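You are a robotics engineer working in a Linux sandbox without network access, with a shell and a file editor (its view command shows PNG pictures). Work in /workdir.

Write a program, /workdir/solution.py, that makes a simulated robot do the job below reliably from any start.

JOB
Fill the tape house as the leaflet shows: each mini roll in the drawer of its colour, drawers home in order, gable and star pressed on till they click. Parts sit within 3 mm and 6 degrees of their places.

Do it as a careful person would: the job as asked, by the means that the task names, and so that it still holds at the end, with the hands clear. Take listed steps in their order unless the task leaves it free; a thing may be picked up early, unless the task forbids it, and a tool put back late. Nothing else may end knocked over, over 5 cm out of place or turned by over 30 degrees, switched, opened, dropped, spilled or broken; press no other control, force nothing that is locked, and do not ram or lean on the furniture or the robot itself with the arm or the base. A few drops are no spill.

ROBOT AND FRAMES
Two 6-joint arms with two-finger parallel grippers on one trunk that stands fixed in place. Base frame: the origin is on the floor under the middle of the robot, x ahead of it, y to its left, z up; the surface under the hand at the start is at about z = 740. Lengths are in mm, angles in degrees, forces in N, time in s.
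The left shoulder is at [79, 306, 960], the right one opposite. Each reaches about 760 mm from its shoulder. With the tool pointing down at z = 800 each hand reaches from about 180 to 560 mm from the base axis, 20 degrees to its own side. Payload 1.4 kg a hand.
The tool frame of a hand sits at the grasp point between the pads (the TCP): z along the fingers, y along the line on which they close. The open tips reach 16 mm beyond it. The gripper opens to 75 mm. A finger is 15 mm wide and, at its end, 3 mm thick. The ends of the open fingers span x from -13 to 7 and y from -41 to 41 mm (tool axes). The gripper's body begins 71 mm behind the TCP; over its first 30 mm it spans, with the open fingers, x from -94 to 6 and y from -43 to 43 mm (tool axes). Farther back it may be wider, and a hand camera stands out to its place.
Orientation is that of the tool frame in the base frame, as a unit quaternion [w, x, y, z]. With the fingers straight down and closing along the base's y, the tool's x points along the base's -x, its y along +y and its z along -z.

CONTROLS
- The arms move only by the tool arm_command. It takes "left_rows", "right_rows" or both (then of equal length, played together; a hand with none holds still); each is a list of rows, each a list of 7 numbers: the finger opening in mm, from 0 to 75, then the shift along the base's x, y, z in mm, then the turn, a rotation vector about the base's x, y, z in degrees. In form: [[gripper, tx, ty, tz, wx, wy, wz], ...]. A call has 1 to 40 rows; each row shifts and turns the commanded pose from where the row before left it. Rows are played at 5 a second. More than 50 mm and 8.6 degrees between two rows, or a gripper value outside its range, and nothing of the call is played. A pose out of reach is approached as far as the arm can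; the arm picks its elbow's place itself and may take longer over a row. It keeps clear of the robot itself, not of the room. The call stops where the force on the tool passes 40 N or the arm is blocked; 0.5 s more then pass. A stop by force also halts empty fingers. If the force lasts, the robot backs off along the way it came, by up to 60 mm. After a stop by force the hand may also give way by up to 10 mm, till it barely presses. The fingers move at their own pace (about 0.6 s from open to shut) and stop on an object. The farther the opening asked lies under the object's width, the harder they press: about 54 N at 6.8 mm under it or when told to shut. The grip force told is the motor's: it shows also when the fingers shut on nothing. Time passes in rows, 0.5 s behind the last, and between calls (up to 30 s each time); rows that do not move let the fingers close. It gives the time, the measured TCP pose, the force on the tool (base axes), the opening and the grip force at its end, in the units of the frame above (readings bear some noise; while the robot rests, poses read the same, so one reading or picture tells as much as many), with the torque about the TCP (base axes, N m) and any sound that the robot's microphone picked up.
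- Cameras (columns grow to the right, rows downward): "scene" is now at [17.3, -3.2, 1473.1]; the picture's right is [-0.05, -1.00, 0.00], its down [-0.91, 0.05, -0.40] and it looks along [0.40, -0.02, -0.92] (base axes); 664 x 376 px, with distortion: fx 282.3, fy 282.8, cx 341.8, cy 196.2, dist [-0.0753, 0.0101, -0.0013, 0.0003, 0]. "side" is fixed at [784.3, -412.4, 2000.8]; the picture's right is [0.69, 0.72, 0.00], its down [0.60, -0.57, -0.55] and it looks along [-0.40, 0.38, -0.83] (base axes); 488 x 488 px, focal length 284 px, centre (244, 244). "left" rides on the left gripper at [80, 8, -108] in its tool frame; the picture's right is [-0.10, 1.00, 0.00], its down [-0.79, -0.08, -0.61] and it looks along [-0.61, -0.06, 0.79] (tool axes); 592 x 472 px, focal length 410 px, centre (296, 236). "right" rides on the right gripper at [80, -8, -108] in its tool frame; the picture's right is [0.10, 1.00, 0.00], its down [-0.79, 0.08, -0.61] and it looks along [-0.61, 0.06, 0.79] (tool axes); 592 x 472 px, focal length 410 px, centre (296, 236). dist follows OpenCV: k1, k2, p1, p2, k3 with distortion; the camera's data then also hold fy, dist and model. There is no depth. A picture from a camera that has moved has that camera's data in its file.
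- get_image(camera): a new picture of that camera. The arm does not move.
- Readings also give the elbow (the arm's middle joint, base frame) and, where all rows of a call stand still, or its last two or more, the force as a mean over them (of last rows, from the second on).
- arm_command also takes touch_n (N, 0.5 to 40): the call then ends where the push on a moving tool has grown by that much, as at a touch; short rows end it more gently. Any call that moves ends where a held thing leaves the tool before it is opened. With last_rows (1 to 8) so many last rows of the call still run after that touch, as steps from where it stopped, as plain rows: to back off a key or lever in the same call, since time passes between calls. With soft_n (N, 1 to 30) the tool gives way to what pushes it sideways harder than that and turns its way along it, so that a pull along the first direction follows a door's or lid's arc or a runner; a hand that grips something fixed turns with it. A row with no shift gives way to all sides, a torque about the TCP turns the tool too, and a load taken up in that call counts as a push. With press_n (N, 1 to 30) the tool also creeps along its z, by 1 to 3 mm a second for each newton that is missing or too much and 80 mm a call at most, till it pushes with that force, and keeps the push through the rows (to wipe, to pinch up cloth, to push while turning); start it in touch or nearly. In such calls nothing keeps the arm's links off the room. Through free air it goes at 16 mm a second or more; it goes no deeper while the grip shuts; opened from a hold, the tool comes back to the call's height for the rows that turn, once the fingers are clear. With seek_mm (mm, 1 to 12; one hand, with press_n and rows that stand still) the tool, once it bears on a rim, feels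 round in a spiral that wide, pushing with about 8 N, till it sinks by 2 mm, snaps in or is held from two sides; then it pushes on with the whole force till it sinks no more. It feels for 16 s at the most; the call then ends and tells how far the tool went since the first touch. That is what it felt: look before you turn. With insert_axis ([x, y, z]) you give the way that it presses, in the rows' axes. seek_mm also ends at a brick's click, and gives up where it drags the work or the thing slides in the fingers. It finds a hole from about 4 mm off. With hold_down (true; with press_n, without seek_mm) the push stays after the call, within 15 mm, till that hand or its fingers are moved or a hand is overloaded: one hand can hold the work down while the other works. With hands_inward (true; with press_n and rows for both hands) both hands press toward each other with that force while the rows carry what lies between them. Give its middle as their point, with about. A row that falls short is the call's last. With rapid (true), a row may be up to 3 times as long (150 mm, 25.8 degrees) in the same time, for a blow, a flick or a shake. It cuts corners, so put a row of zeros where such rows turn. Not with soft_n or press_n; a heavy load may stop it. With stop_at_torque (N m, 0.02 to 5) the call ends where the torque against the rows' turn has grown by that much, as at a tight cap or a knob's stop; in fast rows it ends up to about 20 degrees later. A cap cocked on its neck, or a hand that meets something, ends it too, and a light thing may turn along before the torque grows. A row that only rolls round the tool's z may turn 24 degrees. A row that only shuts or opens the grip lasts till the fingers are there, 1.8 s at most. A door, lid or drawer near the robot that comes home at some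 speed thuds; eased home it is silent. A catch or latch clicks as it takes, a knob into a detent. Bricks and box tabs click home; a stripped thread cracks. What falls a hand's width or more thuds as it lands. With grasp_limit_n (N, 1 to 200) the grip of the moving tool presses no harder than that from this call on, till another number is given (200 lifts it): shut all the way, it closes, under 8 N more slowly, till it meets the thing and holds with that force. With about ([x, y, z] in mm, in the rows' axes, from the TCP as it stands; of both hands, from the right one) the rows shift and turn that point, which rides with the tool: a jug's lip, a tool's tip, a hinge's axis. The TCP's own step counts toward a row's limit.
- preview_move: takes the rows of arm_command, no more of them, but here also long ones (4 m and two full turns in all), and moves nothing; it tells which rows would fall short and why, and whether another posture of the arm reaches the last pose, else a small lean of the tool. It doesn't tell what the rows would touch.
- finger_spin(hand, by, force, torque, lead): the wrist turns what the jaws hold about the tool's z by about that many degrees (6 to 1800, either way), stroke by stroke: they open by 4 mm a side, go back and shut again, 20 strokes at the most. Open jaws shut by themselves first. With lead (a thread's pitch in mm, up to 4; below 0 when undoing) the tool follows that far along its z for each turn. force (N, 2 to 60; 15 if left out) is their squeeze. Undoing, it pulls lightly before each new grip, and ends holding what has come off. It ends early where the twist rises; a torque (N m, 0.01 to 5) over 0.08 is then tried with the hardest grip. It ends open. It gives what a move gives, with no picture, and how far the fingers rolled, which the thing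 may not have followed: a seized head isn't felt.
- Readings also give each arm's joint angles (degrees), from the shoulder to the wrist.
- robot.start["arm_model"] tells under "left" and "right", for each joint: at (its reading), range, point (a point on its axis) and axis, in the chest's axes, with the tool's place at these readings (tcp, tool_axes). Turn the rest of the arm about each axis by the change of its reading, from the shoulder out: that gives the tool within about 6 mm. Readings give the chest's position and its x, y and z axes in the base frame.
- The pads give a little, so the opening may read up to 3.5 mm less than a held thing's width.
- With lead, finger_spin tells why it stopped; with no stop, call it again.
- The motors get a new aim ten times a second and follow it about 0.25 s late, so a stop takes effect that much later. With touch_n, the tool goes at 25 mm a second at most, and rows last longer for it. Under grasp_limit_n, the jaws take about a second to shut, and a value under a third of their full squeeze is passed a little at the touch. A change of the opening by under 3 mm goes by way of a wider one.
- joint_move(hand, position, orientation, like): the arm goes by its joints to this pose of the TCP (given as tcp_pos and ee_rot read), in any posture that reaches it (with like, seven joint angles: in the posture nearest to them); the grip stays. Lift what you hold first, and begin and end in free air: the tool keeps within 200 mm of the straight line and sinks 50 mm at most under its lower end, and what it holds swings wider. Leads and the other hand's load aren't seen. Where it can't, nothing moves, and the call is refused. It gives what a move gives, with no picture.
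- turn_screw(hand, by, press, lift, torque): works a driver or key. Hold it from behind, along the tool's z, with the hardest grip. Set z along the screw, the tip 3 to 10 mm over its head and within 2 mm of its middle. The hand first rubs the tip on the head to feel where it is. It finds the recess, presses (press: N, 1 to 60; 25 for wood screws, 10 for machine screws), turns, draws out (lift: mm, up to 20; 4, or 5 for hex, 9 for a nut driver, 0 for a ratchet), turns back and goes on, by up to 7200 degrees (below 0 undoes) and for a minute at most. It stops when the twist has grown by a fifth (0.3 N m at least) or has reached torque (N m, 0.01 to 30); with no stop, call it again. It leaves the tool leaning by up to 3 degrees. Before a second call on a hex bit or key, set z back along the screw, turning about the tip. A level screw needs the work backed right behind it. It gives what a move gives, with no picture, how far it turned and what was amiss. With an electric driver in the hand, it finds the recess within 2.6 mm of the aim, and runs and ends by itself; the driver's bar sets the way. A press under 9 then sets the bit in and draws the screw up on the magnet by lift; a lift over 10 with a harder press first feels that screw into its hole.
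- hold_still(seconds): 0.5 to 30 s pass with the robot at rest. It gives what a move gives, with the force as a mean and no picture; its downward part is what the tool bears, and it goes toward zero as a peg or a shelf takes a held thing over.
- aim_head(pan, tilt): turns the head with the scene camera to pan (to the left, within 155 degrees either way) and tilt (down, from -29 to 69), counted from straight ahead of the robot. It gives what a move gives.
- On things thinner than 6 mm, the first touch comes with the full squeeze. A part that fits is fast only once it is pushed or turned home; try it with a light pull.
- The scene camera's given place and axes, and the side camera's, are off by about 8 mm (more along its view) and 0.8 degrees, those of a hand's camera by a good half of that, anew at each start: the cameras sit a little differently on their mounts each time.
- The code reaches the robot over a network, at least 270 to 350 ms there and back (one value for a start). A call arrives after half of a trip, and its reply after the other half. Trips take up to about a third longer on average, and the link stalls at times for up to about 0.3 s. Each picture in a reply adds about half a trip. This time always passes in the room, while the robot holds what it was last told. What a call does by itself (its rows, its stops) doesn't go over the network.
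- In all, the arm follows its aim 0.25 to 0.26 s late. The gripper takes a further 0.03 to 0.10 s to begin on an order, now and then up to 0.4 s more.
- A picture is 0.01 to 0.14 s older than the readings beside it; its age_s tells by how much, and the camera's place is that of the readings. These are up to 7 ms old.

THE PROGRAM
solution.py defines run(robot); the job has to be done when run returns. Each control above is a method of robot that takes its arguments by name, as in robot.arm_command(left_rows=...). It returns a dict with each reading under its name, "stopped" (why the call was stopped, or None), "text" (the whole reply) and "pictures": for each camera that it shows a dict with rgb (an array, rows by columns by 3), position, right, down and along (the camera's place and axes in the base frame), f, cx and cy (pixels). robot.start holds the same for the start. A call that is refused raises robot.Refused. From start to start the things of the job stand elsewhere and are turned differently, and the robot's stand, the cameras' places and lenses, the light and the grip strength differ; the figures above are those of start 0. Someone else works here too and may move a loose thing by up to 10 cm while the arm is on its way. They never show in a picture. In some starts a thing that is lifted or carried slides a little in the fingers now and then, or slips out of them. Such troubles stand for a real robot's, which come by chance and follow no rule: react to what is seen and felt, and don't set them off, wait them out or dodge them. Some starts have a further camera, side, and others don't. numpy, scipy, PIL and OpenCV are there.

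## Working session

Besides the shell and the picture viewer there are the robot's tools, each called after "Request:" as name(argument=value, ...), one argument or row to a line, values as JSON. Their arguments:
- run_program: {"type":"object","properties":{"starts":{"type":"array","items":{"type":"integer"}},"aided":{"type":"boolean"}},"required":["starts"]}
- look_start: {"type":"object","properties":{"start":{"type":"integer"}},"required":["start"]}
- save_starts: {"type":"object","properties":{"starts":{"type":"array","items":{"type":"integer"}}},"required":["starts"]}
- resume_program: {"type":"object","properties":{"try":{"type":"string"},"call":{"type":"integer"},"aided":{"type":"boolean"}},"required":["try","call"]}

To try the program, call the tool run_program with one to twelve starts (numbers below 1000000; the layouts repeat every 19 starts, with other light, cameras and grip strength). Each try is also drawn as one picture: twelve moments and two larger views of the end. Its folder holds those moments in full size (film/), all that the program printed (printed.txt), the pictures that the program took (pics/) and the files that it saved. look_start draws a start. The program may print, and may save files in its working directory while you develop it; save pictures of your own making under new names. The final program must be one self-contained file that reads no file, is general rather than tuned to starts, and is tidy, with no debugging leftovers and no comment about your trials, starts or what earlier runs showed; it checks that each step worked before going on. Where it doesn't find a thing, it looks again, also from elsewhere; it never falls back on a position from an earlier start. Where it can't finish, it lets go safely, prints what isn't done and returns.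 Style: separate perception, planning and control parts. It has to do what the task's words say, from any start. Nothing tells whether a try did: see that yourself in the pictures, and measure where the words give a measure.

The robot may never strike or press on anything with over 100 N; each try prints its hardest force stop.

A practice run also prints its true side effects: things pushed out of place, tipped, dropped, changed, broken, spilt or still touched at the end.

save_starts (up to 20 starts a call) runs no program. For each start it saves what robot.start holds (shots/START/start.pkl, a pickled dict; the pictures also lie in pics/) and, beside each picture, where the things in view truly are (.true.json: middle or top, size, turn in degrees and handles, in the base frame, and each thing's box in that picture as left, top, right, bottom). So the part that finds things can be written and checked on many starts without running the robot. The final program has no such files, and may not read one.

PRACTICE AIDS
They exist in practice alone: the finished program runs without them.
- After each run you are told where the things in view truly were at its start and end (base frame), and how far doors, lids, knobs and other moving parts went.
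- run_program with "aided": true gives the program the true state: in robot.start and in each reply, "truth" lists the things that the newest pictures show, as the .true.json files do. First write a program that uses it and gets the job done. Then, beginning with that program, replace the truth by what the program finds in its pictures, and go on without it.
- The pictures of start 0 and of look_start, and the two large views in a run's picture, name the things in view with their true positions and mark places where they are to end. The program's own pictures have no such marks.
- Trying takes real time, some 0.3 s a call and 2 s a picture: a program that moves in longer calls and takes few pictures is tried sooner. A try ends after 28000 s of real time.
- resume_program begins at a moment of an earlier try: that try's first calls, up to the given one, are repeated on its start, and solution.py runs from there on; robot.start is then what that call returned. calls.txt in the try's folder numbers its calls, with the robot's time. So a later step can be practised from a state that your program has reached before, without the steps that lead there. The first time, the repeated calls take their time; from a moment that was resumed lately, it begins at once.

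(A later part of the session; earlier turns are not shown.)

```bash
cd /workdir/dev/src; cat 64_moves.py 66_steps.py
```

```text
# =============================================================================
# Planning: how to take a thing, and where to carry or slide it
# =============================================================================

class Grasp(NamedTuple):
    """The tool's pose in a thing's frame. With no width, the shut fingers push or hook the thing."""

    seat: np.ndarray
    width: float
    lift: float
    cost: float = 0.0

    @property
    def opening(self):
        return min(MAX_OPENING, self.width + 20.0) if self.width else 0.0


class Move(NamedTuple):
    cost: float
    arm: ArmModel
    grasp: Grasp
    goal: np.ndarray
    blockers: tuple = ()


def pinch(spot, depth, yaw, tilt):
    """The tool with its pads on a spot, and its tips past that spot by a depth."""
    return shift(*spot) @ pointing(yaw, tilt) @ shift(z=depth - 16.0)


def fingertip(spot, yaw, tilt, roll=0.0):
    """The tool with the front corner of its shut fingers on a spot."""
    return shift(*spot) @ pointing(yaw, tilt, roll) @ shift(-7.0, 0.0, -16.0)


def tilt_cost(tilt):
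    return tilt ** 2 / 60


def drawer_grasps():
    for tilt in (0, 15, 30, 40, 47):
        for yaw in (0, 180):
            for back in (0.0, 13.0)[:1 + (tilt > 30)]:
                seat = turn("z", yaw) @ pinch((-back, 0, 15 + tilt / 20), 9.0, 0, tilt)
                yield Grasp(seat, 48.0, 32.0, tilt_cost(tilt) + back)
            yield Grasp(pinch((-5.9, 0, 14 + tilt / 20), 8.0, yaw + 90, tilt), 59.8, 32.0, tilt_cost(tilt) + 12)


GRASPS = {
    ROLL: [Grasp(pinch((0, 0, 12.5 + tilt / 40), 4.0 + tilt / 30, yaw, tilt), 35.0, 22.0, tilt_cost(tilt))
           for tilt in (0, 15, 30, 40, 48) for yaw in range(0, 360, 20)],
    DRAWER: list(drawer_grasps()),
    HOUSE: [Grasp(pinch((28, y, 87), 12.0, yaw, tilt), 56.0, 32.0, tilt_cost(tilt) + abs(y) / 4)
            for tilt in (0, 15, 30, 45) for yaw in (90, 270) for y in (0, -54, 54, -98, 98)],
    GABLE: [Grasp(pinch((0, 0, 52), 16.0, yaw, tilt), 16.0, 48.0, tilt_cost(tilt))
            for tilt in (0, 10, 20, 30, 40, 48) for yaw in (90, 270)],
    BLOCK: [Grasp(pinch((0, 0, 11 + tilt / 12), 6.0, yaw, tilt), 50.0 if yaw % 180 else 60.0, 24.0, tilt_cost(tilt))
            for tilt in (15, 30, 40, 47) for yaw in (0, 90, 180, 270)],
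    HOLDER: [Grasp(pinch((0, y, 11 + tilt / 15), 6.0, yaw, tilt), 60.0, 24.0, tilt_cost(tilt) + abs(y) / 8)
             for tilt in (0, 25, 45) for yaw in (90, 270) for y in (0, -100, 100)],
    STAR: [*(Grasp(pinch((0, 0, 36), 12.0, yaw, tilt), 12.0, 45.0, tilt_cost(tilt))
             for tilt in (0, 15, 30, 40, 48) for yaw in (90, 270)),
           *(Grasp(pinch((0, 0, 40.4), 10.0, yaw, tilt), 45.6, 40.0, tilt_cost(tilt) + 15)
             for tilt in (0, 15, 30, 40, 48) for yaw in (0, 180))]}
STOWING_GRASP = Grasp(pinch((-21, 0, 16), 8.0, 0, 33), 48.0, 32.0)
PUSHING_SEAT, PUSHING_OPENING = fingertip((-24, 0, 14), 0, 42), 26.0
# A drawer's way into its cubby: depth, slant (1 is the full one), and room from the wall and the floor.
ENTRY = ((-6.0, 1.0, 3.0), (3.5, 1.0, 3.0), (4.0, 1.0, -2.0), (9.0, 0.85, -2.0), (16.0, 0.35, -1.0),
         (22.0, 0.1, 0.2), (30.0, 0.0, 0.7))
# The hollows of small parts: the height of the rim, the radius, and how deep a fingertip may go in.
CUPS = {ROLL: (15.0, 10.85, (7.0, 5.5, 4.0)), DRAWER: (26.0, 21.0, (12.0, 9.0, 6.0))}


def entering(cubby, side, depth, slant, room):
    """A drawer's pose in the house's frame, with its nose up and turned away from the wall on one side."""
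    corner = cubby @ shift(-24.3, side * (24.75 - room), room)
    return corner @ turn("z", -7.0 * side * slant) @ turn("y", -12.0 * slant) @ shift(depth - 24.0, -24.0 * side)


def strain(arm, tools):
    """A cost that grows as the joints near their limits."""
    left = slack(arm.solve(tools))
    return np.where(left > 2.0, 2.0 * (20.0 - left).clip(0), np.inf)


def landing_costs(space, tools, grasps):
    """What it costs to come down from above to each tool pose; infinite where the hand has no room."""
    lifts, openings = np.array([(grasp.lift, grasp.opening) for grasp in grasps]).T
    costs = strain(space.arm, tools)
    for share in (0.0, 0.5, 1.0):
        able = np.isfinite(costs)
        room = space.room(shift(z=share * lifts[able]) @ tools[able], openings[able])
        costs[able] += np.where(room > 2.0, 3.0 * (7.0 - room).clip(0), np.inf)
    return costs


def takeable(world, arm, place, grasps, ignore=()):
    """The grasps that an arm can take on a thing at some place, with their costs, the cheapest first."""
    if not grasps:
        return []
    costs = landing_costs(Space(world, arm, ignore), place @ np.array([grasp.seat for grasp in grasps]), grasps)
    return sorted(((cost + grasp.cost, grasp) for cost, grasp in zip(costs, grasps) if np.isfinite(cost)),
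                  key=lambda option: option[0])


def graspable(world, thing):
    return any(takeable(world, arm, thing.pose, GRASPS[thing.shape]) for arm in world.arms)


def plan_carry(world, thing, goals, costs, grasps=None):
    """The cheapest way to lift a thing to one of the goals, or None."""
    moves = []
    for arm in world.arms:
        space = Space(world, arm, ignore=world.family(thing))
        for cost, grasp in takeable(world, arm, thing.pose, grasps or GRASPS[thing.shape])[:12]:
            best = np.argsort(costs + strain(arm, goals @ grasp.seat))[:12]
            totals = cost + costs[best] + landing_costs(space, goals[best] @ grasp.seat, [grasp] * len(best))
            moves.append(Move(totals.min(), arm, grasp, goals[best[totals.argmin()]]))
    return min((move for move in moves if np.isfinite(move.cost)), key=lambda move: move.cost, default=None)


def free_places(world, thing, shunned):
    """Poses in easy reach where a small thing would stand well clear of the others, with their costs."""
    spots = shift(*grid(np.arange(275.0, 600.0, 25.0), np.arange(-650.0, 651.0, 25.0), [TABLE]))
    reach = np.min([gap(spots, pose(arm.chain.shoulder)) for arm in world.arms], axis=0)
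    spots = spots[(reach < 520) & (reach > 230) & (world.inside_rims(spots[:, :3, 3]) > 110)]
    others = placed(other for other in world.things if other.root is other and other is not thing)
    rim = carry(spots, prism([*circle(thing.shape.bulk.radius, 12), (0, 0)], 2, [8.0]))
    room = np.minimum(room_among(others, rim), room_among(shunned, rim) + 10)
    costs = gap(spots, thing.pose) / 6 + 2.0 * (28.0 - room).clip(0)
    best = [k for k in np.argsort(costs) if room[k] > 10][:24]
    yaws = np.arange(-180.0, 180.0, 30.0)
    return (spots[best, None] @ turn("z", yaws)).reshape(-1, 4, 4), np.add.outer(costs[best], np.abs(yaws) / 12).ravel()


def sweep(thing, goal):
    """The poses through which a thing slides to a goal."""
    length = gap(thing.pose, goal) + thing.shape.bulk.radius * np.radians(abs(wrap(yaw_of(goal) - yaw_of(thing.pose))))
    return between(thing.pose, goal, int(length / 20) + 2)


def plan_slide(world, thing, choices, score, least_gain, ignore=()):
    """The slide over the table that lowers a score most, or None. Choices are grasps, each with its goals.

    Small parts that can be lifted away do not bar a slide; they are listed as its blockers.
    """
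    family = world.family(thing)
    loose = [other for other in world.things if other.root is other and other.shape in SMALL and other is not thing
             and gap(other.pose, thing.pose) < 400 and graspable(world, other)]
    ignored = [member for other in (*loose, *ignore) for member in world.family(other)]
    fixed = placed(other for other in world.things if other not in ignored + family)
    skin, now = skin_of(family, thing.pose), score(thing.pose[None])[0]
    needed = min(6.0, room_among(fixed, carry(thing.pose[None], skin))[0] - 1.0)

    @functools.cache
    def fits(goal_bytes):
        points = carry(sweep(thing, np.frombuffer(goal_bytes).reshape(4, 4)), skin)
        return room_among(fixed, points).min() > needed and world.inside_rims(points).min() > 0

    grasps, goals_of = [grasp for grasp, _ in choices], {id(grasp): goals for grasp, goals in choices}
    options, scores_of = [], {}
    for arm in world.arms:
        for cost, grasp in takeable(world, arm, thing.pose, grasps, ignored + family * (thing.shape in SMALL))[:20]:
            goals = goals_of[id(grasp)]
            if id(goals) not in scores_of:
                scores_of[id(goals)] = score(goals)
            scores = scores_of[id(goals)]
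            totals = np.where(scores < now - least_gain, scores + (cost + strain(arm, goals @ grasp.seat)) / 3, np.inf)
            options += [Move(total, arm, grasp, goal) for total, goal in zip(totals, goals) if np.isfinite(total)]
    moves, tried = [], 0
    for move in sorted(options, key=lambda move: move.cost):
        if not fits(move.goal.tobytes()):
            continue
        tried += 1
        if len(moves) > 10 or tried > 150:
            break
        poses = sweep(thing, move.goal)
        tools = np.vstack([poses, [shift(z=move.grasp.lift) @ move.goal]]) @ move.grasp.seat
        space = Space(world, move.arm, ignored + family)
        if space.room(tools, move.grasp.opening).min() > 2.0 and np.ptp(np.diff(move.arm.solve(tools), axis=0)) < 90:
            hand = space.balls(tools, move.arm.solve(tools), np.full(len(tools), move.grasp.opening))
            blockers = tuple(other for other in loose if room_among(placed([other]), *hand).min() < 4
                             or room_among([(thing.shape, p) for p in poses], skin_of([other], np.eye(4))[None]) < 7)
            moves.append(move._replace(cost=move.cost + 25.0 * len(blockers), blockers=blockers))
    return min(moves, key=lambda move: move.cost, default=None)


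def hooks(world, thing):
    """Ways to put the shut fingers into a roll or a drawer, each with the goals that it may be drawn to."""
    rim, radius, depths = CUPS[thing.shape]
    shoulder = min((arm.chain.shoulder for arm in world.arms), key=lambda spot: gap(pose(spot), thing.pose))
    outward = upright(*thing.pose[:3, 3], np.degrees(np.arctan2(*(thing.pose[:2, 3] - shoulder[:2])[::-1])))
    angles, ways = grid(np.arange(0.0, 360.0, 15.0), (25.0, 45.0, 70.0, 100.0, 140.0, 190.0))
    goals = shift(ways * np.cos(np.radians(angles)), ways * np.sin(np.radians(angles))) @ thing.pose
    for yaw, tilt, roll in zip(*grid((-25, 0, 25), (20, 35, 45, 50, 55, 60), (0, -40, 40, -75, 75, -100, 100))):
        tool = pointing(yaw, tilt, roll)
        points = carry(tool, HOOK_POINTS)
        for rank, depth in enumerate(depths):
            sunk = points[points[:, 2] < points[:, 2].min() + depth]
            middle = (sunk.min(axis=0) + sunk.max(axis=0)) / 2
            spare = radius - np.linalg.norm((sunk - middle)[:, :2], axis=1).max()
            if spare > 0.5:
                spot = (-max(0.0, spare - 2), 0.0, rim - depth / 2)
                cost = tilt_cost(tilt) + abs(roll) / 8 + 5.0 * max(0.0, 3 - spare) + 10.0 * rank
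                yield Grasp(inverse(thing.pose) @ outward @ pose(spot - middle) @ tool, 0.0, 20.0, cost), goals


HOOK_POINTS = np.vstack([finger.bulk.surface(1.5) for finger in FINGERS.values()])
HOOK_POINTS = HOOK_POINTS[HOOK_POINTS[:, 2] > -12]


def remoteness(world, places):
    """How hard a small part is to get at: its distance from the nearer shoulder, and more behind a large thing."""
    ways = np.array([arm.chain.shoulder for arm in world.arms])[:, None] * (1, 1, 0) - places[:, :3, 3] * (1, 1, 0)
    way = ways[np.linalg.norm(ways, axis=2).argmin(axis=0), np.arange(len(places))]
    reach = np.linalg.norm(way, axis=1)
    line = places[:, None, :3, 3] + (way / reach[:, None])[:, None] * np.arange(30, 150, 15)[:, None]
    large = placed(thing for thing in world.things if thing.shape not in SMALL)
    hidden = (36.0 - room_among(large, line + (0, 0, 8))).clip(0, 60)
    return np.maximum(reach, 560 + reach / 20) + 2.0 * hidden


def awkwardness(places, holds):
    """How hard a thing is to take at these places, by the best of some holds (arms, each with a grasp)."""
    return np.min([grasp.cost / 3 + 3.0 * (15.0 - slack(arm.solve(places @ grasp.seat))).clip(0)
                   for arm, grasp in holds], axis=0)


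def swings(world, thing):
    """Ways to swing a long thing about one end with the shut fingers at the other, each with its goals."""
    front, back = thing.shape.bulk.bounds[:, 0]
    middle, half = shift((front + back) / 2), (back - front) / 2
    full = bool(world.borne_by(thing))
    for face, end, yaw, tilt in zip(*grid((0, 180), (1, -1), (-40, -20, 0, 20, 40), (30, 38, 48))):
        pivot = thing.pose @ middle @ turn("z", face) @ shift(y=-end * 110.0)
        slant = math.tan(math.radians(tilt)) * math.cos(math.radians(yaw))
        touches = [((-half - 14.0, end * 100, 5.0), -end)]
        if thing.shape is HOLDER:
            touches.append(((13 + 20 * slant, end * 92, 20.0) if full else (35 + 11 * slant, end * 100, 5.0), end))
        for spot, sense in touches:
            seat = middle @ turn("z", face) @ fingertip(spot, yaw, tilt)
            goals = pivot @ turn("z", sense * np.arange(10.0, 66.0, 5.0)) @ inverse(pivot) @ thing.pose
            yield Grasp(seat, 0.0, 30.0, 30 + tilt_cost(tilt) + abs(yaw) / 2), goals


def shoves(world, thing, home):
    """All ways to slide a large thing, with goals around its place and around a home."""
    x, y, yaw = grid((0, -40, -80, -140, 40, 80, 140), (0, -50, 50, -110, 110), np.arange(-90, 91, 15))
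    goals = shift(x, y) @ thing.pose @ turn("z", yaw)
    x, y, yaw = grid((0, -30, -70, 30, 70, 120), (0, -35, 35, -90, 90), np.arange(-180, 180, 15))
    middle = shift(thing.shape.bulk.centre[0])
    goals = np.vstack([goals, shift(x, y) @ home @ middle @ turn("z", yaw) @ inverse(middle)])
    goals = goals[np.abs(wrap(yaw_of(goals) - yaw_of(thing.pose))) < 130]
    grasps = GRASPS[thing.shape]
    if thing.shape is HOLDER and world.borne_by(thing):
        grasps = [grasp._replace(seat=GABLE_IN_HOLDER @ grasp.seat, cost=grasp.cost + 60) for grasp in GRASPS[GABLE]]
    return [(grasp, goals) for grasp in grasps] + ([] if thing.shape is BLOCK else list(swings(world, thing)))


def zone(points, height):
    """The patch of the table that lies under those of some points that are lower than a height, as an obstacle."""
    spots = points[points[..., 2] < TABLE + height][:, :2]
    spots = (spots[:, None] + circle(10.0, 6)).reshape(-1, 2).round(-1)
    return Shape([prism(spots[ConvexHull(spots).vertices], 2, (-200, 200))], 1000.0), shift(z=TABLE)


def swept(world, thing, move, height):
    """The zone through which a thing and the hand pass in a slide."""
    poses = sweep(thing, move.goal)
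    tools = poses @ move.grasp.seat
    hand, radii = Space(world, move.arm).balls(tools, move.arm.solve(tools), np.full(len(tools), move.grasp.opening))
    hand[..., 2] -= radii
    return zone(np.concatenate([hand, carry(poses, thing.shape.skin)], axis=1), height)


def intrusion(zones, shape, places):
    """How deep a shape at each of these places lies in some zones."""
    points = carry(places, shape.skin[::5])
    depths = [(8.0 - area.bulk.distance(carry(inverse(place), points.reshape(-1, 3)))).clip(0) for area, place in zones]
    depths = np.sum(depths, axis=0).reshape(len(places), -1)
    return depths.max(axis=1) + 2.0 * depths.mean(axis=1)
# =============================================================================
# Planning: the steps of the job
# =============================================================================

WORK_ZONE = Shape([box((-205, 95), (-150, 150), (0, 30))], 50.0)
WORK_PLACE = upright(435.0, 20.0, TABLE, 0.0)


def astray(places):
    """How far poses of the house are from those at which both arms can work on it."""
    middles = (places @ shift(42.0))[..., :2, 3] - (WORK_PLACE @ shift(42.0))[:2, 3]
    return np.linalg.norm(middles * (1.0, 0.7), axis=-1) + 2.0 * np.abs(yaw_of(places))


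def displacement(shape, places, home):
    """How far the corners of a shape are from where they would be at its home, at the most."""
    corners = box(*shape.bulk.bounds.T)
    return np.linalg.norm(carry(places, corners) - carry(home, corners), axis=-1).max(axis=-1)


def handy(world, house, thing):
    """Whether a small part could be taken with the house at its work place."""
    grasps = GRASPS[thing.shape]
    for arm in world.arms:
        space = Space(world, arm, ignore=world.family(house))
        space.obstacles += [(HOUSE, shift(x) @ WORK_PLACE) for x in (0, 25)] * bool(thing.pose[0, 3] > 560)
        if np.isfinite(landing_costs(space, thing.pose @ np.array([grasp.seat for grasp in grasps]), grasps)).any():
            return True
    return False


def plan_house_slide(world, house):
    """A slide that brings the house nearer to its work place, or else one after which it can be gripped."""
    holds = list(itertools.product(world.arms, GRASPS[HOUSE]))
    choices = shoves(world, house, WORK_PLACE)
    return (plan_slide(world, house, [choice for choice in choices if choice[0].width], astray, 12.0)
            or plan_slide(world, house, choices, lambda places: awkwardness(places, holds), 3.0))


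def plan_fetching(world, thing, ignore=()):
    """A way to draw a small part nearer by its hollow."""
    return plan_slide(world, thing, list(hooks(world, thing)), lambda places: remoteness(world, places), 10.0, ignore)


def plan_way(world, thing):
    """A large thing that bars the way to a small part, and the zone that it has to leave; or None."""
    movable = [other for other in world.things if other.shape in (HOUSE, HOLDER, BLOCK)]
    for ignore in (*([other] for other in movable), movable):
        ignored = [member for other in ignore for member in world.family(other)]
        moves = [Move(cost, arm, grasp, thing.pose) for arm in world.arms
                 for cost, grasp in takeable(world, arm, thing.pose, GRASPS[thing.shape], ignored)]
        move = min(moves, key=lambda move: move.cost, default=None) or plan_fetching(world, thing, ignore)
        if move:
            way = swept(world, thing, move, 100.0)
            return max(ignore, key=lambda other: intrusion([way], other.shape, other.pose[None])[0]), way
    return None


def plan_clearing(world, thing, shunned):
    """A way to lift a small part to a free place outside the shunned shapes."""
    return plan_carry(world, thing, *free_places(world, thing, shunned))


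def plan_setting_down(world, arm):
    """A free place for what an arm holds, or None."""
    goals, costs = free_places(world, arm.load, [])
    space = Space(world, arm, ignore=world.family(arm.load))
    costs += landing_costs(space, goals @ inverse(arm.load.place), [arm.grasp] * len(goals))
    return goals[costs.argmin()] if np.isfinite(costs).any() else None


def insertion_cost(world, arm, house, drawer, side):
    cubby = CUBBIES[drawer.name]
    tools = house.pose @ np.array([entering(cubby, side, *stage) for stage in ENTRY]) @ STOWING_GRASP.seat
    tools = np.vstack([tools, house.pose @ cubby @ shift(np.array([0.0, -45.0])) @ PUSHING_SEAT])
    room = Space(world, arm, ignore=world.family(house) + world.family(drawer)).room(tools, 60.0).min()
    return strain(arm, tools).max() + 3.0 * max(0.0, 8.0 - room) if room > 2.0 else np.inf


def plan_stowing(world, house, drawer):
    """The cost, the arm and the leading side for taking a drawer into its cubby."""
    options = []
    for arm in world.arms:
        for cost, _ in takeable(world, arm, drawer.pose, [STOWING_GRASP], world.family(drawer)):
            options += [(cost + insertion_cost(world, arm, house, drawer, side), arm, side) for side in (1, -1)]
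    return min(options, key=lambda option: option[0], default=(np.inf, None, 0))


def at_station(house, drawer):
    return (np.abs((inverse(house.pose) @ drawer.pose)[:2, 3] - (-115, 0)) < (25, 70)).all()


def plan_station(world, house, drawer):
    """A way to set a drawer down before the house, with its knob as near to the robot's side as can be."""
    x, y, yaw = grid((-105, -125), (-60, 0, 60), np.arange(-180, 180, 15))
    goals = house.pose @ upright(x, y, 0, yaw)
    others = placed(thing for thing in world.things if thing.root is not drawer)
    free = room_among(others, carry(goals, DRAWER.skin)) > 12
    costs = 2.0 * np.abs(yaw) + np.abs(y) / 10
    return plan_carry(world, drawer, goals[free], costs[free])


def plan_drop(world, roll, drawer):
    """A way to carry a roll over a drawer, with the fingers' tips just above its rim."""
    moves, place = [], drawer.pose
    for arm in world.arms:
        space = Space(world, arm, ignore=[roll, drawer])
        space.obstacles.append((DRAWER, shift(z=-9.0) @ place))
        yaws = np.arange(-180.0, 180.0, 20.0)
        for cost, grasp in takeable(world, arm, roll.pose, [g for g in GRASPS[ROLL] if g.cost <= tilt_cost(30)])[:8]:
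            goals = place @ upright(0, 0, 31.0 - carry(grasp.seat, HOOK_POINTS)[:, 2].min(), yaws)
            totals = cost + landing_costs(space, goals @ grasp.seat, [grasp] * len(goals))
            totals += np.abs(arm.solve(goals @ grasp.seat) - arm.solve(roll.pose @ grasp.seat))[:, 5] / 20
            moves.append(Move(totals.min(), arm, grasp, goals[totals.argmin()]))
    return min((move for move in moves if np.isfinite(move.cost)), key=lambda move: move.cost, default=None)
```

```bash
cd /workdir/dev/src; cat 70_control.py 75_skills.py 85_job.py
```

```text
# =============================================================================
# Control: moving a soft arm with friction in its joints
# =============================================================================

class Trouble(Exception):
    """A step did not go as planned."""


class NoWay(Trouble):
    """No clear way was found; nothing has moved."""


class Arm(ArmModel):
    """Moves one arm. Each joint is aimed ahead of its path by what its friction holds it back."""

    DRAG = np.array([0.23, 0.19, 0.42, 0.34, 0.46, 0.41]) + ArmModel.BACKLASH
    DRAG_BY_LOAD = np.array([0.0, 0.07, 0.0, 0.0, 0.0, 0.0])
    SAG = np.array([0.0, 0.0, 0.14, 0.06, 0.0, 0.0])
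    SCATTER = np.array([0.09, 0.2, 0.3, 0.24, 0.14, 0.13])

    def __init__(self, robot, name, world):
        super().__init__(name, np.round(robot.start["chest position"]), world.estimate)
        self.robot, self.world = robot, world
        self.take(robot.start)
        self.aim = self.joints
        self.tool_from_camera = inverse(camera_of(robot.start["pictures"][name])) @ self.chain.tool(self.joints)
        self.aim_error = Estimate()
        self.aim_error.add(np.zeros(6), floating(0.7, 0.1))
        self.grip = MAX_OPENING
        self.load = self.grasp = None
        world.arms.append(self)

    def take(self, reply):
        joints = np.delete(reply[f"{self.name}_joint angles"], 2)
        self.read(self.chain.sharpen(joints, reply[f"{self.name}_tcp_pos"]), reply[f"{self.name}_gripper_width"])
        self.force = np.array(reply[f"{self.name}_ft_force"])

    def play(self, aims, grip=None, **options):
        """Plays joint aims, one to a row, and returns the reply."""
        self.grip = self.grip if grip is None else grip
        targets = self.chain.tool(np.vstack([self.aim, aims]))
        rows = []
        for before, after in zip(targets, targets[1:]):
            step = np.r_[after[:3, 3] - before[:3, 3], turn_vector(after[:3, :3] @ before[:3, :3].T)]
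            parts = math.ceil(max(np.linalg.norm(step[:3]) / 49.5, np.linalg.norm(step[3:]) / 8.5, 1))
            rows += [[float(self.grip), *(step / parts).tolist()]] * parts
        for first in range(0, len(rows), 40):
            reply = self.robot.arm_command(**{f"{self.name}_rows": rows[first:first + 40]}, **options)
            for arm in self.world.arms:
                arm.take(reply)
            if reply["stopped"] or "out of reach" in reply["text"]:
                self.aim = self.joints
                self.aim_error.loosen(np.arange(6), floating(3.0, 0.6))
                raise Trouble(f"the {self.name} arm stopped: {reply['stopped'] or 'out of reach'}")
        self.aim = aims[-1]
        return reply

    def paced(self, tools, speed):
        """The joint angles along a path of tool poses, one for each row, eased in and out."""
        joints = self.solve(tools)
        if slack(joints).min() < -6.0:
            raise NoWay("a pose is out of reach")
        ways = np.linalg.norm(np.diff(tools[:, :3, 3], axis=0), axis=1)
        turns = np.linalg.norm(turn_vector(tools[1:, :3, :3] @ tools[:-1, :3, :3].swapaxes(1, 2)), axis=1)
        swings = np.abs(np.diff(joints, axis=0)).max(axis=1)
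        progress = np.r_[0.0, np.cumsum(np.maximum(ways, 5.5 * np.maximum(turns, swings)) + 1e-6)]
        ease = 2 + (speed > 100)
        rows = np.arange(math.ceil(5 * progress[-1] / speed) + ease - 1)
        steps = np.minimum(np.minimum(rows + 1, len(rows) - rows), ease)
        marks = np.cumsum(steps) / steps.sum() * progress[-1]
        return np.stack([np.interp(marks, progress, column) for column in joints.T], axis=1)

    @property
    def angles(self):
        """The joints' readings without their backlash."""
        return self.joints - self.BACKLASH * self.heading

    def led(self, path):
        """The aims that draw the joints along a path. A joint with no way to go keeps its aim."""
        aims, last = [self.aim], self.angles
        for joints, load in zip(path, self.chain.loads(path)):
            moving = np.abs(joints - last) > 0.03
            lead = (self.DRAG + self.DRAG_BY_LOAD * np.abs(load)) * np.sign(joints - last) - self.SAG
            aims.append(np.where(moving, joints + lead, aims[-1]))
            last = np.where(moving, joints, last)
        return np.array(aims[1:])

    def nudge(self, goal, spot, lever):
        """A small correction by as few joints as will do, as each one that moves comes to rest a little off.

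        What counts is the place of a spot in the tool's frame, and the turn at a lever's length.
        """
        centred = step_map(pose(-carry(self.pose, spot)))
        weights = np.repeat([1.0, np.radians(lever)], 3)
        rates = weights[:, None] * (centred @ self.chain.twists(self.frames(self.joints)))
        miss = weights * (centred @ step_map(self.pose) @ to_step(inverse(self.pose) @ goal))
        options = []
        for chosen in itertools.product((0, 1), repeat=6):
            step = np.linalg.lstsq(rates * chosen, miss, rcond=0.02)[0]
            scatter = (rates * chosen * self.SCATTER) ** 2
            options.append((((rates @ step - miss) ** 2).sum() + scatter.sum() + 0.02 * step @ step, step))
        step = min(options[1:], key=lambda option: option[0])[1]
        self.play(self.led(self.angles + np.outer((0.5, 1.0, 1.0), step)))

    def follow(self, tools, speed=200.0, grip=None, **options):
        return self.play(self.led(self.paced(tools, speed)), grip, **options)

    def check_aim(self, goal):
        """Rows are relative, so the robot's aim is known only from where free moves come to rest."""
        frames = self.chain.frames(self.aim)
        rates = np.linalg.solve(self.chain.twists(frames), step_map(pose(frames[-1][:3, 3])))
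        rates[:, 3:] = rates[:, 3:] @ frames[-1][:3, :3]
        self.aim_error.absorb(rates, self.angles - self.solve(goal), np.diag((2.0 * self.SCATTER) ** 2))
        self.aim = self.aim + rates @ self.aim_error.mean
        self.aim_error.loosen(np.arange(6), floating(0.03, 0.005))
        self.aim_error.mean[:] = 0.0

    def straight(self, *goals, speed=80.0, **options):
        corners = [self.pose, *goals]
        return self.follow(np.concatenate([between(a, b, 6) for a, b in zip(corners, goals)]), speed, **options)

    def travel(self, goal, grip=None, speed=200.0, alone=True):
        for other in self.world.arms:
            if alone and other is not self:
                other.park()
        opening = self.opening if grip is None else max(grip, self.opening)
        tools = route(Space(self.world, self, with_other_hand=True), self.pose, goal, opening)
        if tools is None:
            raise NoWay(f"the {self.name} arm finds no clear way")
        self.follow(tools, speed, grip)
        self.check_aim(goal)

    def set_grip(self, grip, **options):
        return self.play([self.aim], grip, **options)

    def picture(self):
        data = self.robot.get_image(camera=self.name)["pictures"][self.name]
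        self.read(self.chain.solve(camera_of(data) @ self.tool_from_camera), self.opening)
        return Picture(data)

    def look(self, *wanted):
        return self.world.observe(self, self.picture(), wanted)

    def park(self):
        rest = upright(*self.chain.shoulder[:2], 1010.0, 12.0 * self.chain.side) @ shift(190.0) @ FINGERS_DOWN
        if np.abs(self.solve(rest) - self.joints).max() > 8:
            self.travel(rest, alone=False)
# =============================================================================
# Control: taking, carrying and sliding things, guided by the hand's camera
# =============================================================================

def misfit(a, b, lever=40.0):
    """How far apart two poses are, with their turn counted at a lever's length."""
    step = to_step(inverse(a) @ b)
    return np.linalg.norm(np.r_[step[:3], lever * np.radians(step[3:])])


def watch(arm, *things):
    """Takes a picture in which the things have to show, and a second one if they do not."""
    for _ in range(2):
        arm.look()
        unseen = [thing for thing in things if thing.sighting is None]
        if not unseen:
            return
    unseen[0].missed += LOST
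    raise Trouble(f"the {unseen[0]} does not show where it should")


def settle(arm, goal, things, tolerance, tries=3, lever=15.0):
    """Looks and corrects till the tool is at a goal, which is a function of the estimate."""
    planned = goal()
    for left in range(tries, -1, -1):
        watch(arm, *things)
        if misfit(planned, goal()) > 25:
            raise Trouble(f"the {things[0]} has moved")
        spot = arm.load.place if arm.load else shift(z=10.0)
        miss = misfit(arm.pose @ spot, goal() @ spot, lever)
        if miss < tolerance or not left:
            return miss
        if miss > 6.0:
            arm.straight(goal(), speed=30.0)
        else:
            arm.nudge(goal(), spot[:3, 3], lever)


def reach(arm, thing, grasp):
    """Brings the hand down to a grasp."""
    def tool(height=0.0):
        return shift(z=height) @ thing.pose @ grasp.seat

    arm.travel(tool(grasp.lift), grip=grasp.opening)
    settle(arm, lambda: tool(grasp.lift), [thing], 5.0 if grasp.width else 1.5)
    arm.straight(tool(), speed=45.0)
    if grasp.width:
        settle(arm, tool, [thing], 2.0, tries=1)


def clasp(arm, thing, grasp):
    """Shuts the fingers on a thing, which lines it up between the pads."""
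    arm.set_grip(0.0, grasp_limit_n=25.0 if thing.shape in SMALL else 50.0)
    if not -5.0 < arm.opening - grasp.width < 2.5:
        arm.set_grip(grasp.opening)
        raise Trouble(f"the fingers did not close on the {thing} as they should")
    along_pads = to_step(inverse(arm.pose) @ thing.pose @ grasp.seat) * (1, 0, 1, 0, 1, 0)
    closing = np.abs(grasp.seat[:3, 1])
    play = np.r_[3.0 - 2.6 * closing, 0.7 + 3.0 * closing]
    thing.put(arm, from_step(along_pads) @ inverse(grasp.seat), play / 3, play)
    arm.load, arm.grasp = thing, grasp


def release(arm, opening):
    """Opens the fingers, and returns the pose in which they leave their load."""
    place = arm.load.pose
    arm.set_grip(min(MAX_OPENING, opening))
    arm.load.put_on_table(place, sliding(2.0, 2.0))
    arm.load = None
    return place


def lose(arm):
    """Notes that the load has slipped from the fingers."""
    arm.load.put_on_table(arm.load.pose, sliding(30.0, 30.0))
    arm.load.missed, arm.load = LOST, None


def rise(arm, height, speed=60.0):
    arm.straight(shift(z=height) @ arm.pose, speed=speed)


def pick(arm, thing, grasp, height=12.0):
    reach(arm, thing, grasp)
    clasp(arm, thing, grasp)
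    rise(arm, height, speed=40.0)
    watch(arm, thing)


def set_down(arm, goal):
    """Carries the load to a pose on the table, and lets it go there."""
    thing, grasp = arm.load, arm.grasp
    arm.travel(shift(z=13.0) @ goal @ inverse(thing.place))
    watch(arm, thing)
    arm.straight(shift(z=-0.5) @ goal @ inverse(thing.place), speed=30.0)
    release(arm, grasp.opening)
    rise(arm, grasp.lift)
    watch(arm, thing)


def carry_out(thing, move):
    pick(move.arm, thing, move.grasp)
    set_down(move.arm, move.goal)


def slide(thing, move):
    """Slides a thing over the table, in a grip or before the shut fingers."""
    arm, grasp = move.arm, move.grasp
    reach(arm, thing, grasp)
    tools = sweep(thing, move.goal) @ grasp.seat
    if grasp.width:
        clasp(arm, thing, grasp)
        arm.follow(tools, speed=70.0)
        release(arm, grasp.opening)
    else:
        thing.put_on_table(move.goal, sliding(6.0, 5.0))
        arm.follow(tools, speed=50.0)
    rise(arm, grasp.lift)
    arm.look(arm.world.sought_as(thing))
    watch(arm, thing)


# =============================================================================
# Control: rolls into drawers, drawers into cubbies
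# =============================================================================

def drop_in(arm, drawer, goal):
    """Lets the held roll go just inside a drawer's rim. The goal is its pose in the drawer's frame."""
    roll = arm.load

    def tool(height):
        return shift(z=height) @ drawer.pose @ goal @ inverse(roll.place)

    arm.travel(tool(16.0))
    settle(arm, lambda: tool(16.0), [drawer, roll], 3.0)
    arm.straight(tool(0.0), speed=25.0)
    settle(arm, lambda: tool(0.0), [drawer, roll], 1.2, tries=5, lever=5.0)
    release(arm, 47.0)
    if arm.opening < 44.0:
        arm.set_grip(25.0)
    roll.put(drawer, ROLL_SEAT, sliding(2.0, 0.0) + floating(0.3, 0.3), sliding(2.0, 0.0))
    rise(arm, 16.0)
    watch(arm, drawer, roll)


def enter(arm, house, cubby, side):
    """Leads the held drawer into its cubby: one corner first, then along the wall and the floor that it meets."""
    drawer = arm.load

    def tool(stage):
        return house.pose @ entering(cubby, side, *stage) @ inverse(drawer.place)

    def depth():
        return (inverse(house.pose @ cubby) @ drawer.pose)[0, 3] + 48.0

    arm.travel(shift(-12.0) @ tool(ENTRY[0]))
    settle(arm, lambda: shift(-12.0) @ tool(ENTRY[0]), [house, drawer], 4.0)
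    arm.straight(tool(ENTRY[0]), speed=25.0)
    settle(arm, lambda: tool(ENTRY[0]), [house, drawer], 1.2)
    for stages in (ENTRY[1:5], ENTRY[5:]):
        arm.straight(*map(tool, stages), speed=14.0)
        house.loosen(sliding(1.0, 0.5))
        watch(arm, house, drawer)
        if depth() < stages[-1][0] - 5.5:
            arm.straight(shift(-12.0) @ tool(ENTRY[0]), speed=25.0)
            raise Trouble(f"the {drawer} has caught on the house")
    seat = cubby @ shift(depth() - 48.0)
    release(arm, 60.0)
    drawer.put(house, seat, IN_CUBBY / 2, IN_CUBBY)


IN_CUBBY = np.array([3.0, 0.6, 0.6, 0.5, 1.5, 1.5])


def push_home(arm, house, drawer, cubby):
    """Pushes a drawer's front, to either side of its knob, till it is flush with the house."""
    def tool(out):
        return house.pose @ cubby @ shift(-out) @ PUSHING_SEAT

    out = -(inverse(cubby) @ drawer.place)[0, 3]
    if misfit(arm.pose, tool(out)) > 40:
        arm.travel(tool(out + 22.0), grip=PUSHING_OPENING)
    else:
        arm.straight(tool(out + 14.0), speed=50.0)
        arm.set_grip(PUSHING_OPENING)
    watch(arm, house, drawer)
    arm.straight(tool(out + 3.0), tool(-3.0), speed=25.0)
    drawer.put(house, cubby, IN_CUBBY, IN_CUBBY)
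    house.loosen(sliding(1.5, 0.7))
    arm.straight(shift(z=8.0) @ tool(28.0), speed=60.0)
    watch(arm, house, drawer)
# =============================================================================
# The job
# =============================================================================

def required(plan, what):
    if plan is None:
        raise Trouble(f"there is no way to {what}")
    return plan


class Job:
    """The steps of the job. Each starts from the things as they are known, so each can be tried again."""

    def __init__(self, world):
        self.world = world
        self.kit = survey(world)
        self.house = self.kit[HOUSE]
        self.homes = {self.house: WORK_PLACE, **{self.kit[shape]: self.kit[shape].pose for shape in (HOLDER, BLOCK)}}

    def work_zone(self):
        return WORK_ZONE, self.house.pose if astray(self.house.pose) < 30 else WORK_PLACE

    def in_work_zone(self, thing):
        return room_among([self.work_zone()], skin_of([thing], np.eye(4))[None])[0] < 0

    def clear(self, thing, shunned=()):
        carry_out(thing, required(plan_clearing(self.world, thing, [self.work_zone(), *shunned]), f"move the {thing}"))

    def slide(self, thing, move):
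        """Slides a thing, or else first lifts what is in its way."""
        for blocker in move.blockers:
            self.clear(blocker, [swept(self.world, thing, move, 40.0)])
        if not move.blockers:
            slide(thing, move)

    def bring_house(self):
        for _ in range(12):
            if astray(self.house.pose) < 22:
                return
            self.slide(self.house, required(plan_house_slide(self.world, self.house), "bring the house within reach"))
        raise Trouble("the house does not come within reach")

    def clear_work_zone(self, but=None):
        for thing in self.world.things:
            if thing.shape in SMALL and not thing.bearer and thing is not but and self.in_work_zone(thing):
                self.clear(thing)

    def fetch(self, thing):
        """Draws a small part nearer, and slides large things out of its way, till it can be taken."""
        for _ in range(14):
            if graspable(self.world, thing):
                return
            move = plan_fetching(self.world, thing)
            if move:
                self.slide(thing, move)
            else:
                self.make_way(*required(plan_way(self.world, thing), f"get at the {thing}"))
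        raise Trouble(f"the {thing} does not come within reach")

    def make_way(self, thing, way):
        home = self.homes[thing]
        zones = [way] if thing is self.house else [way, self.work_zone()]

        def score(places):
            return 3.0 * intrusion(zones, thing.shape, places) + 0.2 * displacement(thing.shape, places, home)

        move = plan_slide(self.world, thing, shoves(self.world, thing, home), score, 5.0)
        self.slide(thing, required(move, f"move the {thing} aside"))

    def gather(self):
        """Brings near those small parts that could not be taken with the house at its work place."""
        world = self.world
        parts = [thing for thing in world.things if thing.shape in SMALL and not thing.bearer]
        for thing in sorted(parts, key=lambda thing: remoteness(world, thing.pose[None])[0]):
            if not handy(world, self.house, thing):
                self.fetch(thing)
                self.clear(thing)

    def fill(self, colour):
        world, roll, drawer = self.world, self.kit[ROLL, colour], self.kit[DRAWER, colour]
        if roll.bearer is drawer:
            return
        self.clear_work_zone(but=drawer)
        self.fetch(roll)
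        for _ in range(6):
            ready = plan_stowing(world, self.house, drawer)[0] < 60
            move = ready and plan_drop(world, roll, drawer)
            if move:
                goal = inverse(drawer.pose) @ move.goal
                pick(move.arm, roll, move.grasp)
                return drop_in(move.arm, drawer, goal)
            if ready and at_station(self.house, drawer):
                self.clear(roll)
            else:
                self.present(drawer)
        raise Trouble(f"the {roll} and its drawer do not come together")

    def present(self, drawer):
        self.fetch(drawer)
        move = plan_station(self.world, self.house, drawer)
        if move:
            carry_out(drawer, move)
        else:
            self.clear(drawer)

    def stow(self, colour):
        world, drawer, cubby = self.world, self.kit[DRAWER, colour], CUBBIES[colour]
        if drawer.bearer is not self.house:
            self.fill(colour)
            for _ in range(3):
                if plan_stowing(world, self.house, drawer)[0] > 60:
                    self.present(drawer)
            _, arm, side = plan_stowing(world, self.house, drawer)
            pick(required(arm, f"put the {drawer} in"), drawer, STOWING_GRASP)
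            enter(arm, self.house, cubby, side)
        arm = min(world.arms, key=lambda one: gap(one.pose, drawer.pose))
        push_home(arm, self.house, drawer, cubby)

    def recover(self):
        """Empties the hands and finds what is missed, so that any step can begin."""
        for arm in self.world.arms:
            if arm.load and arm.opening < arm.grasp.width - 6.0:
                lose(arm)
            if arm.load:
                set_down(arm, required(plan_setting_down(self.world, arm), f"set the {arm.load} down"))
        for thing in self.kit.values():
            if thing.missed >= LOST and not thing.bearer and thing.shape is not LEAFLET:
                find(self.world, thing)

    def persist(self, step, *arguments):
        for left in range(TRIES, -1, -1):
            try:
                self.recover()
                return step(*arguments)
            except Trouble:
                if not left:
                    raise


TRIES = 8
```

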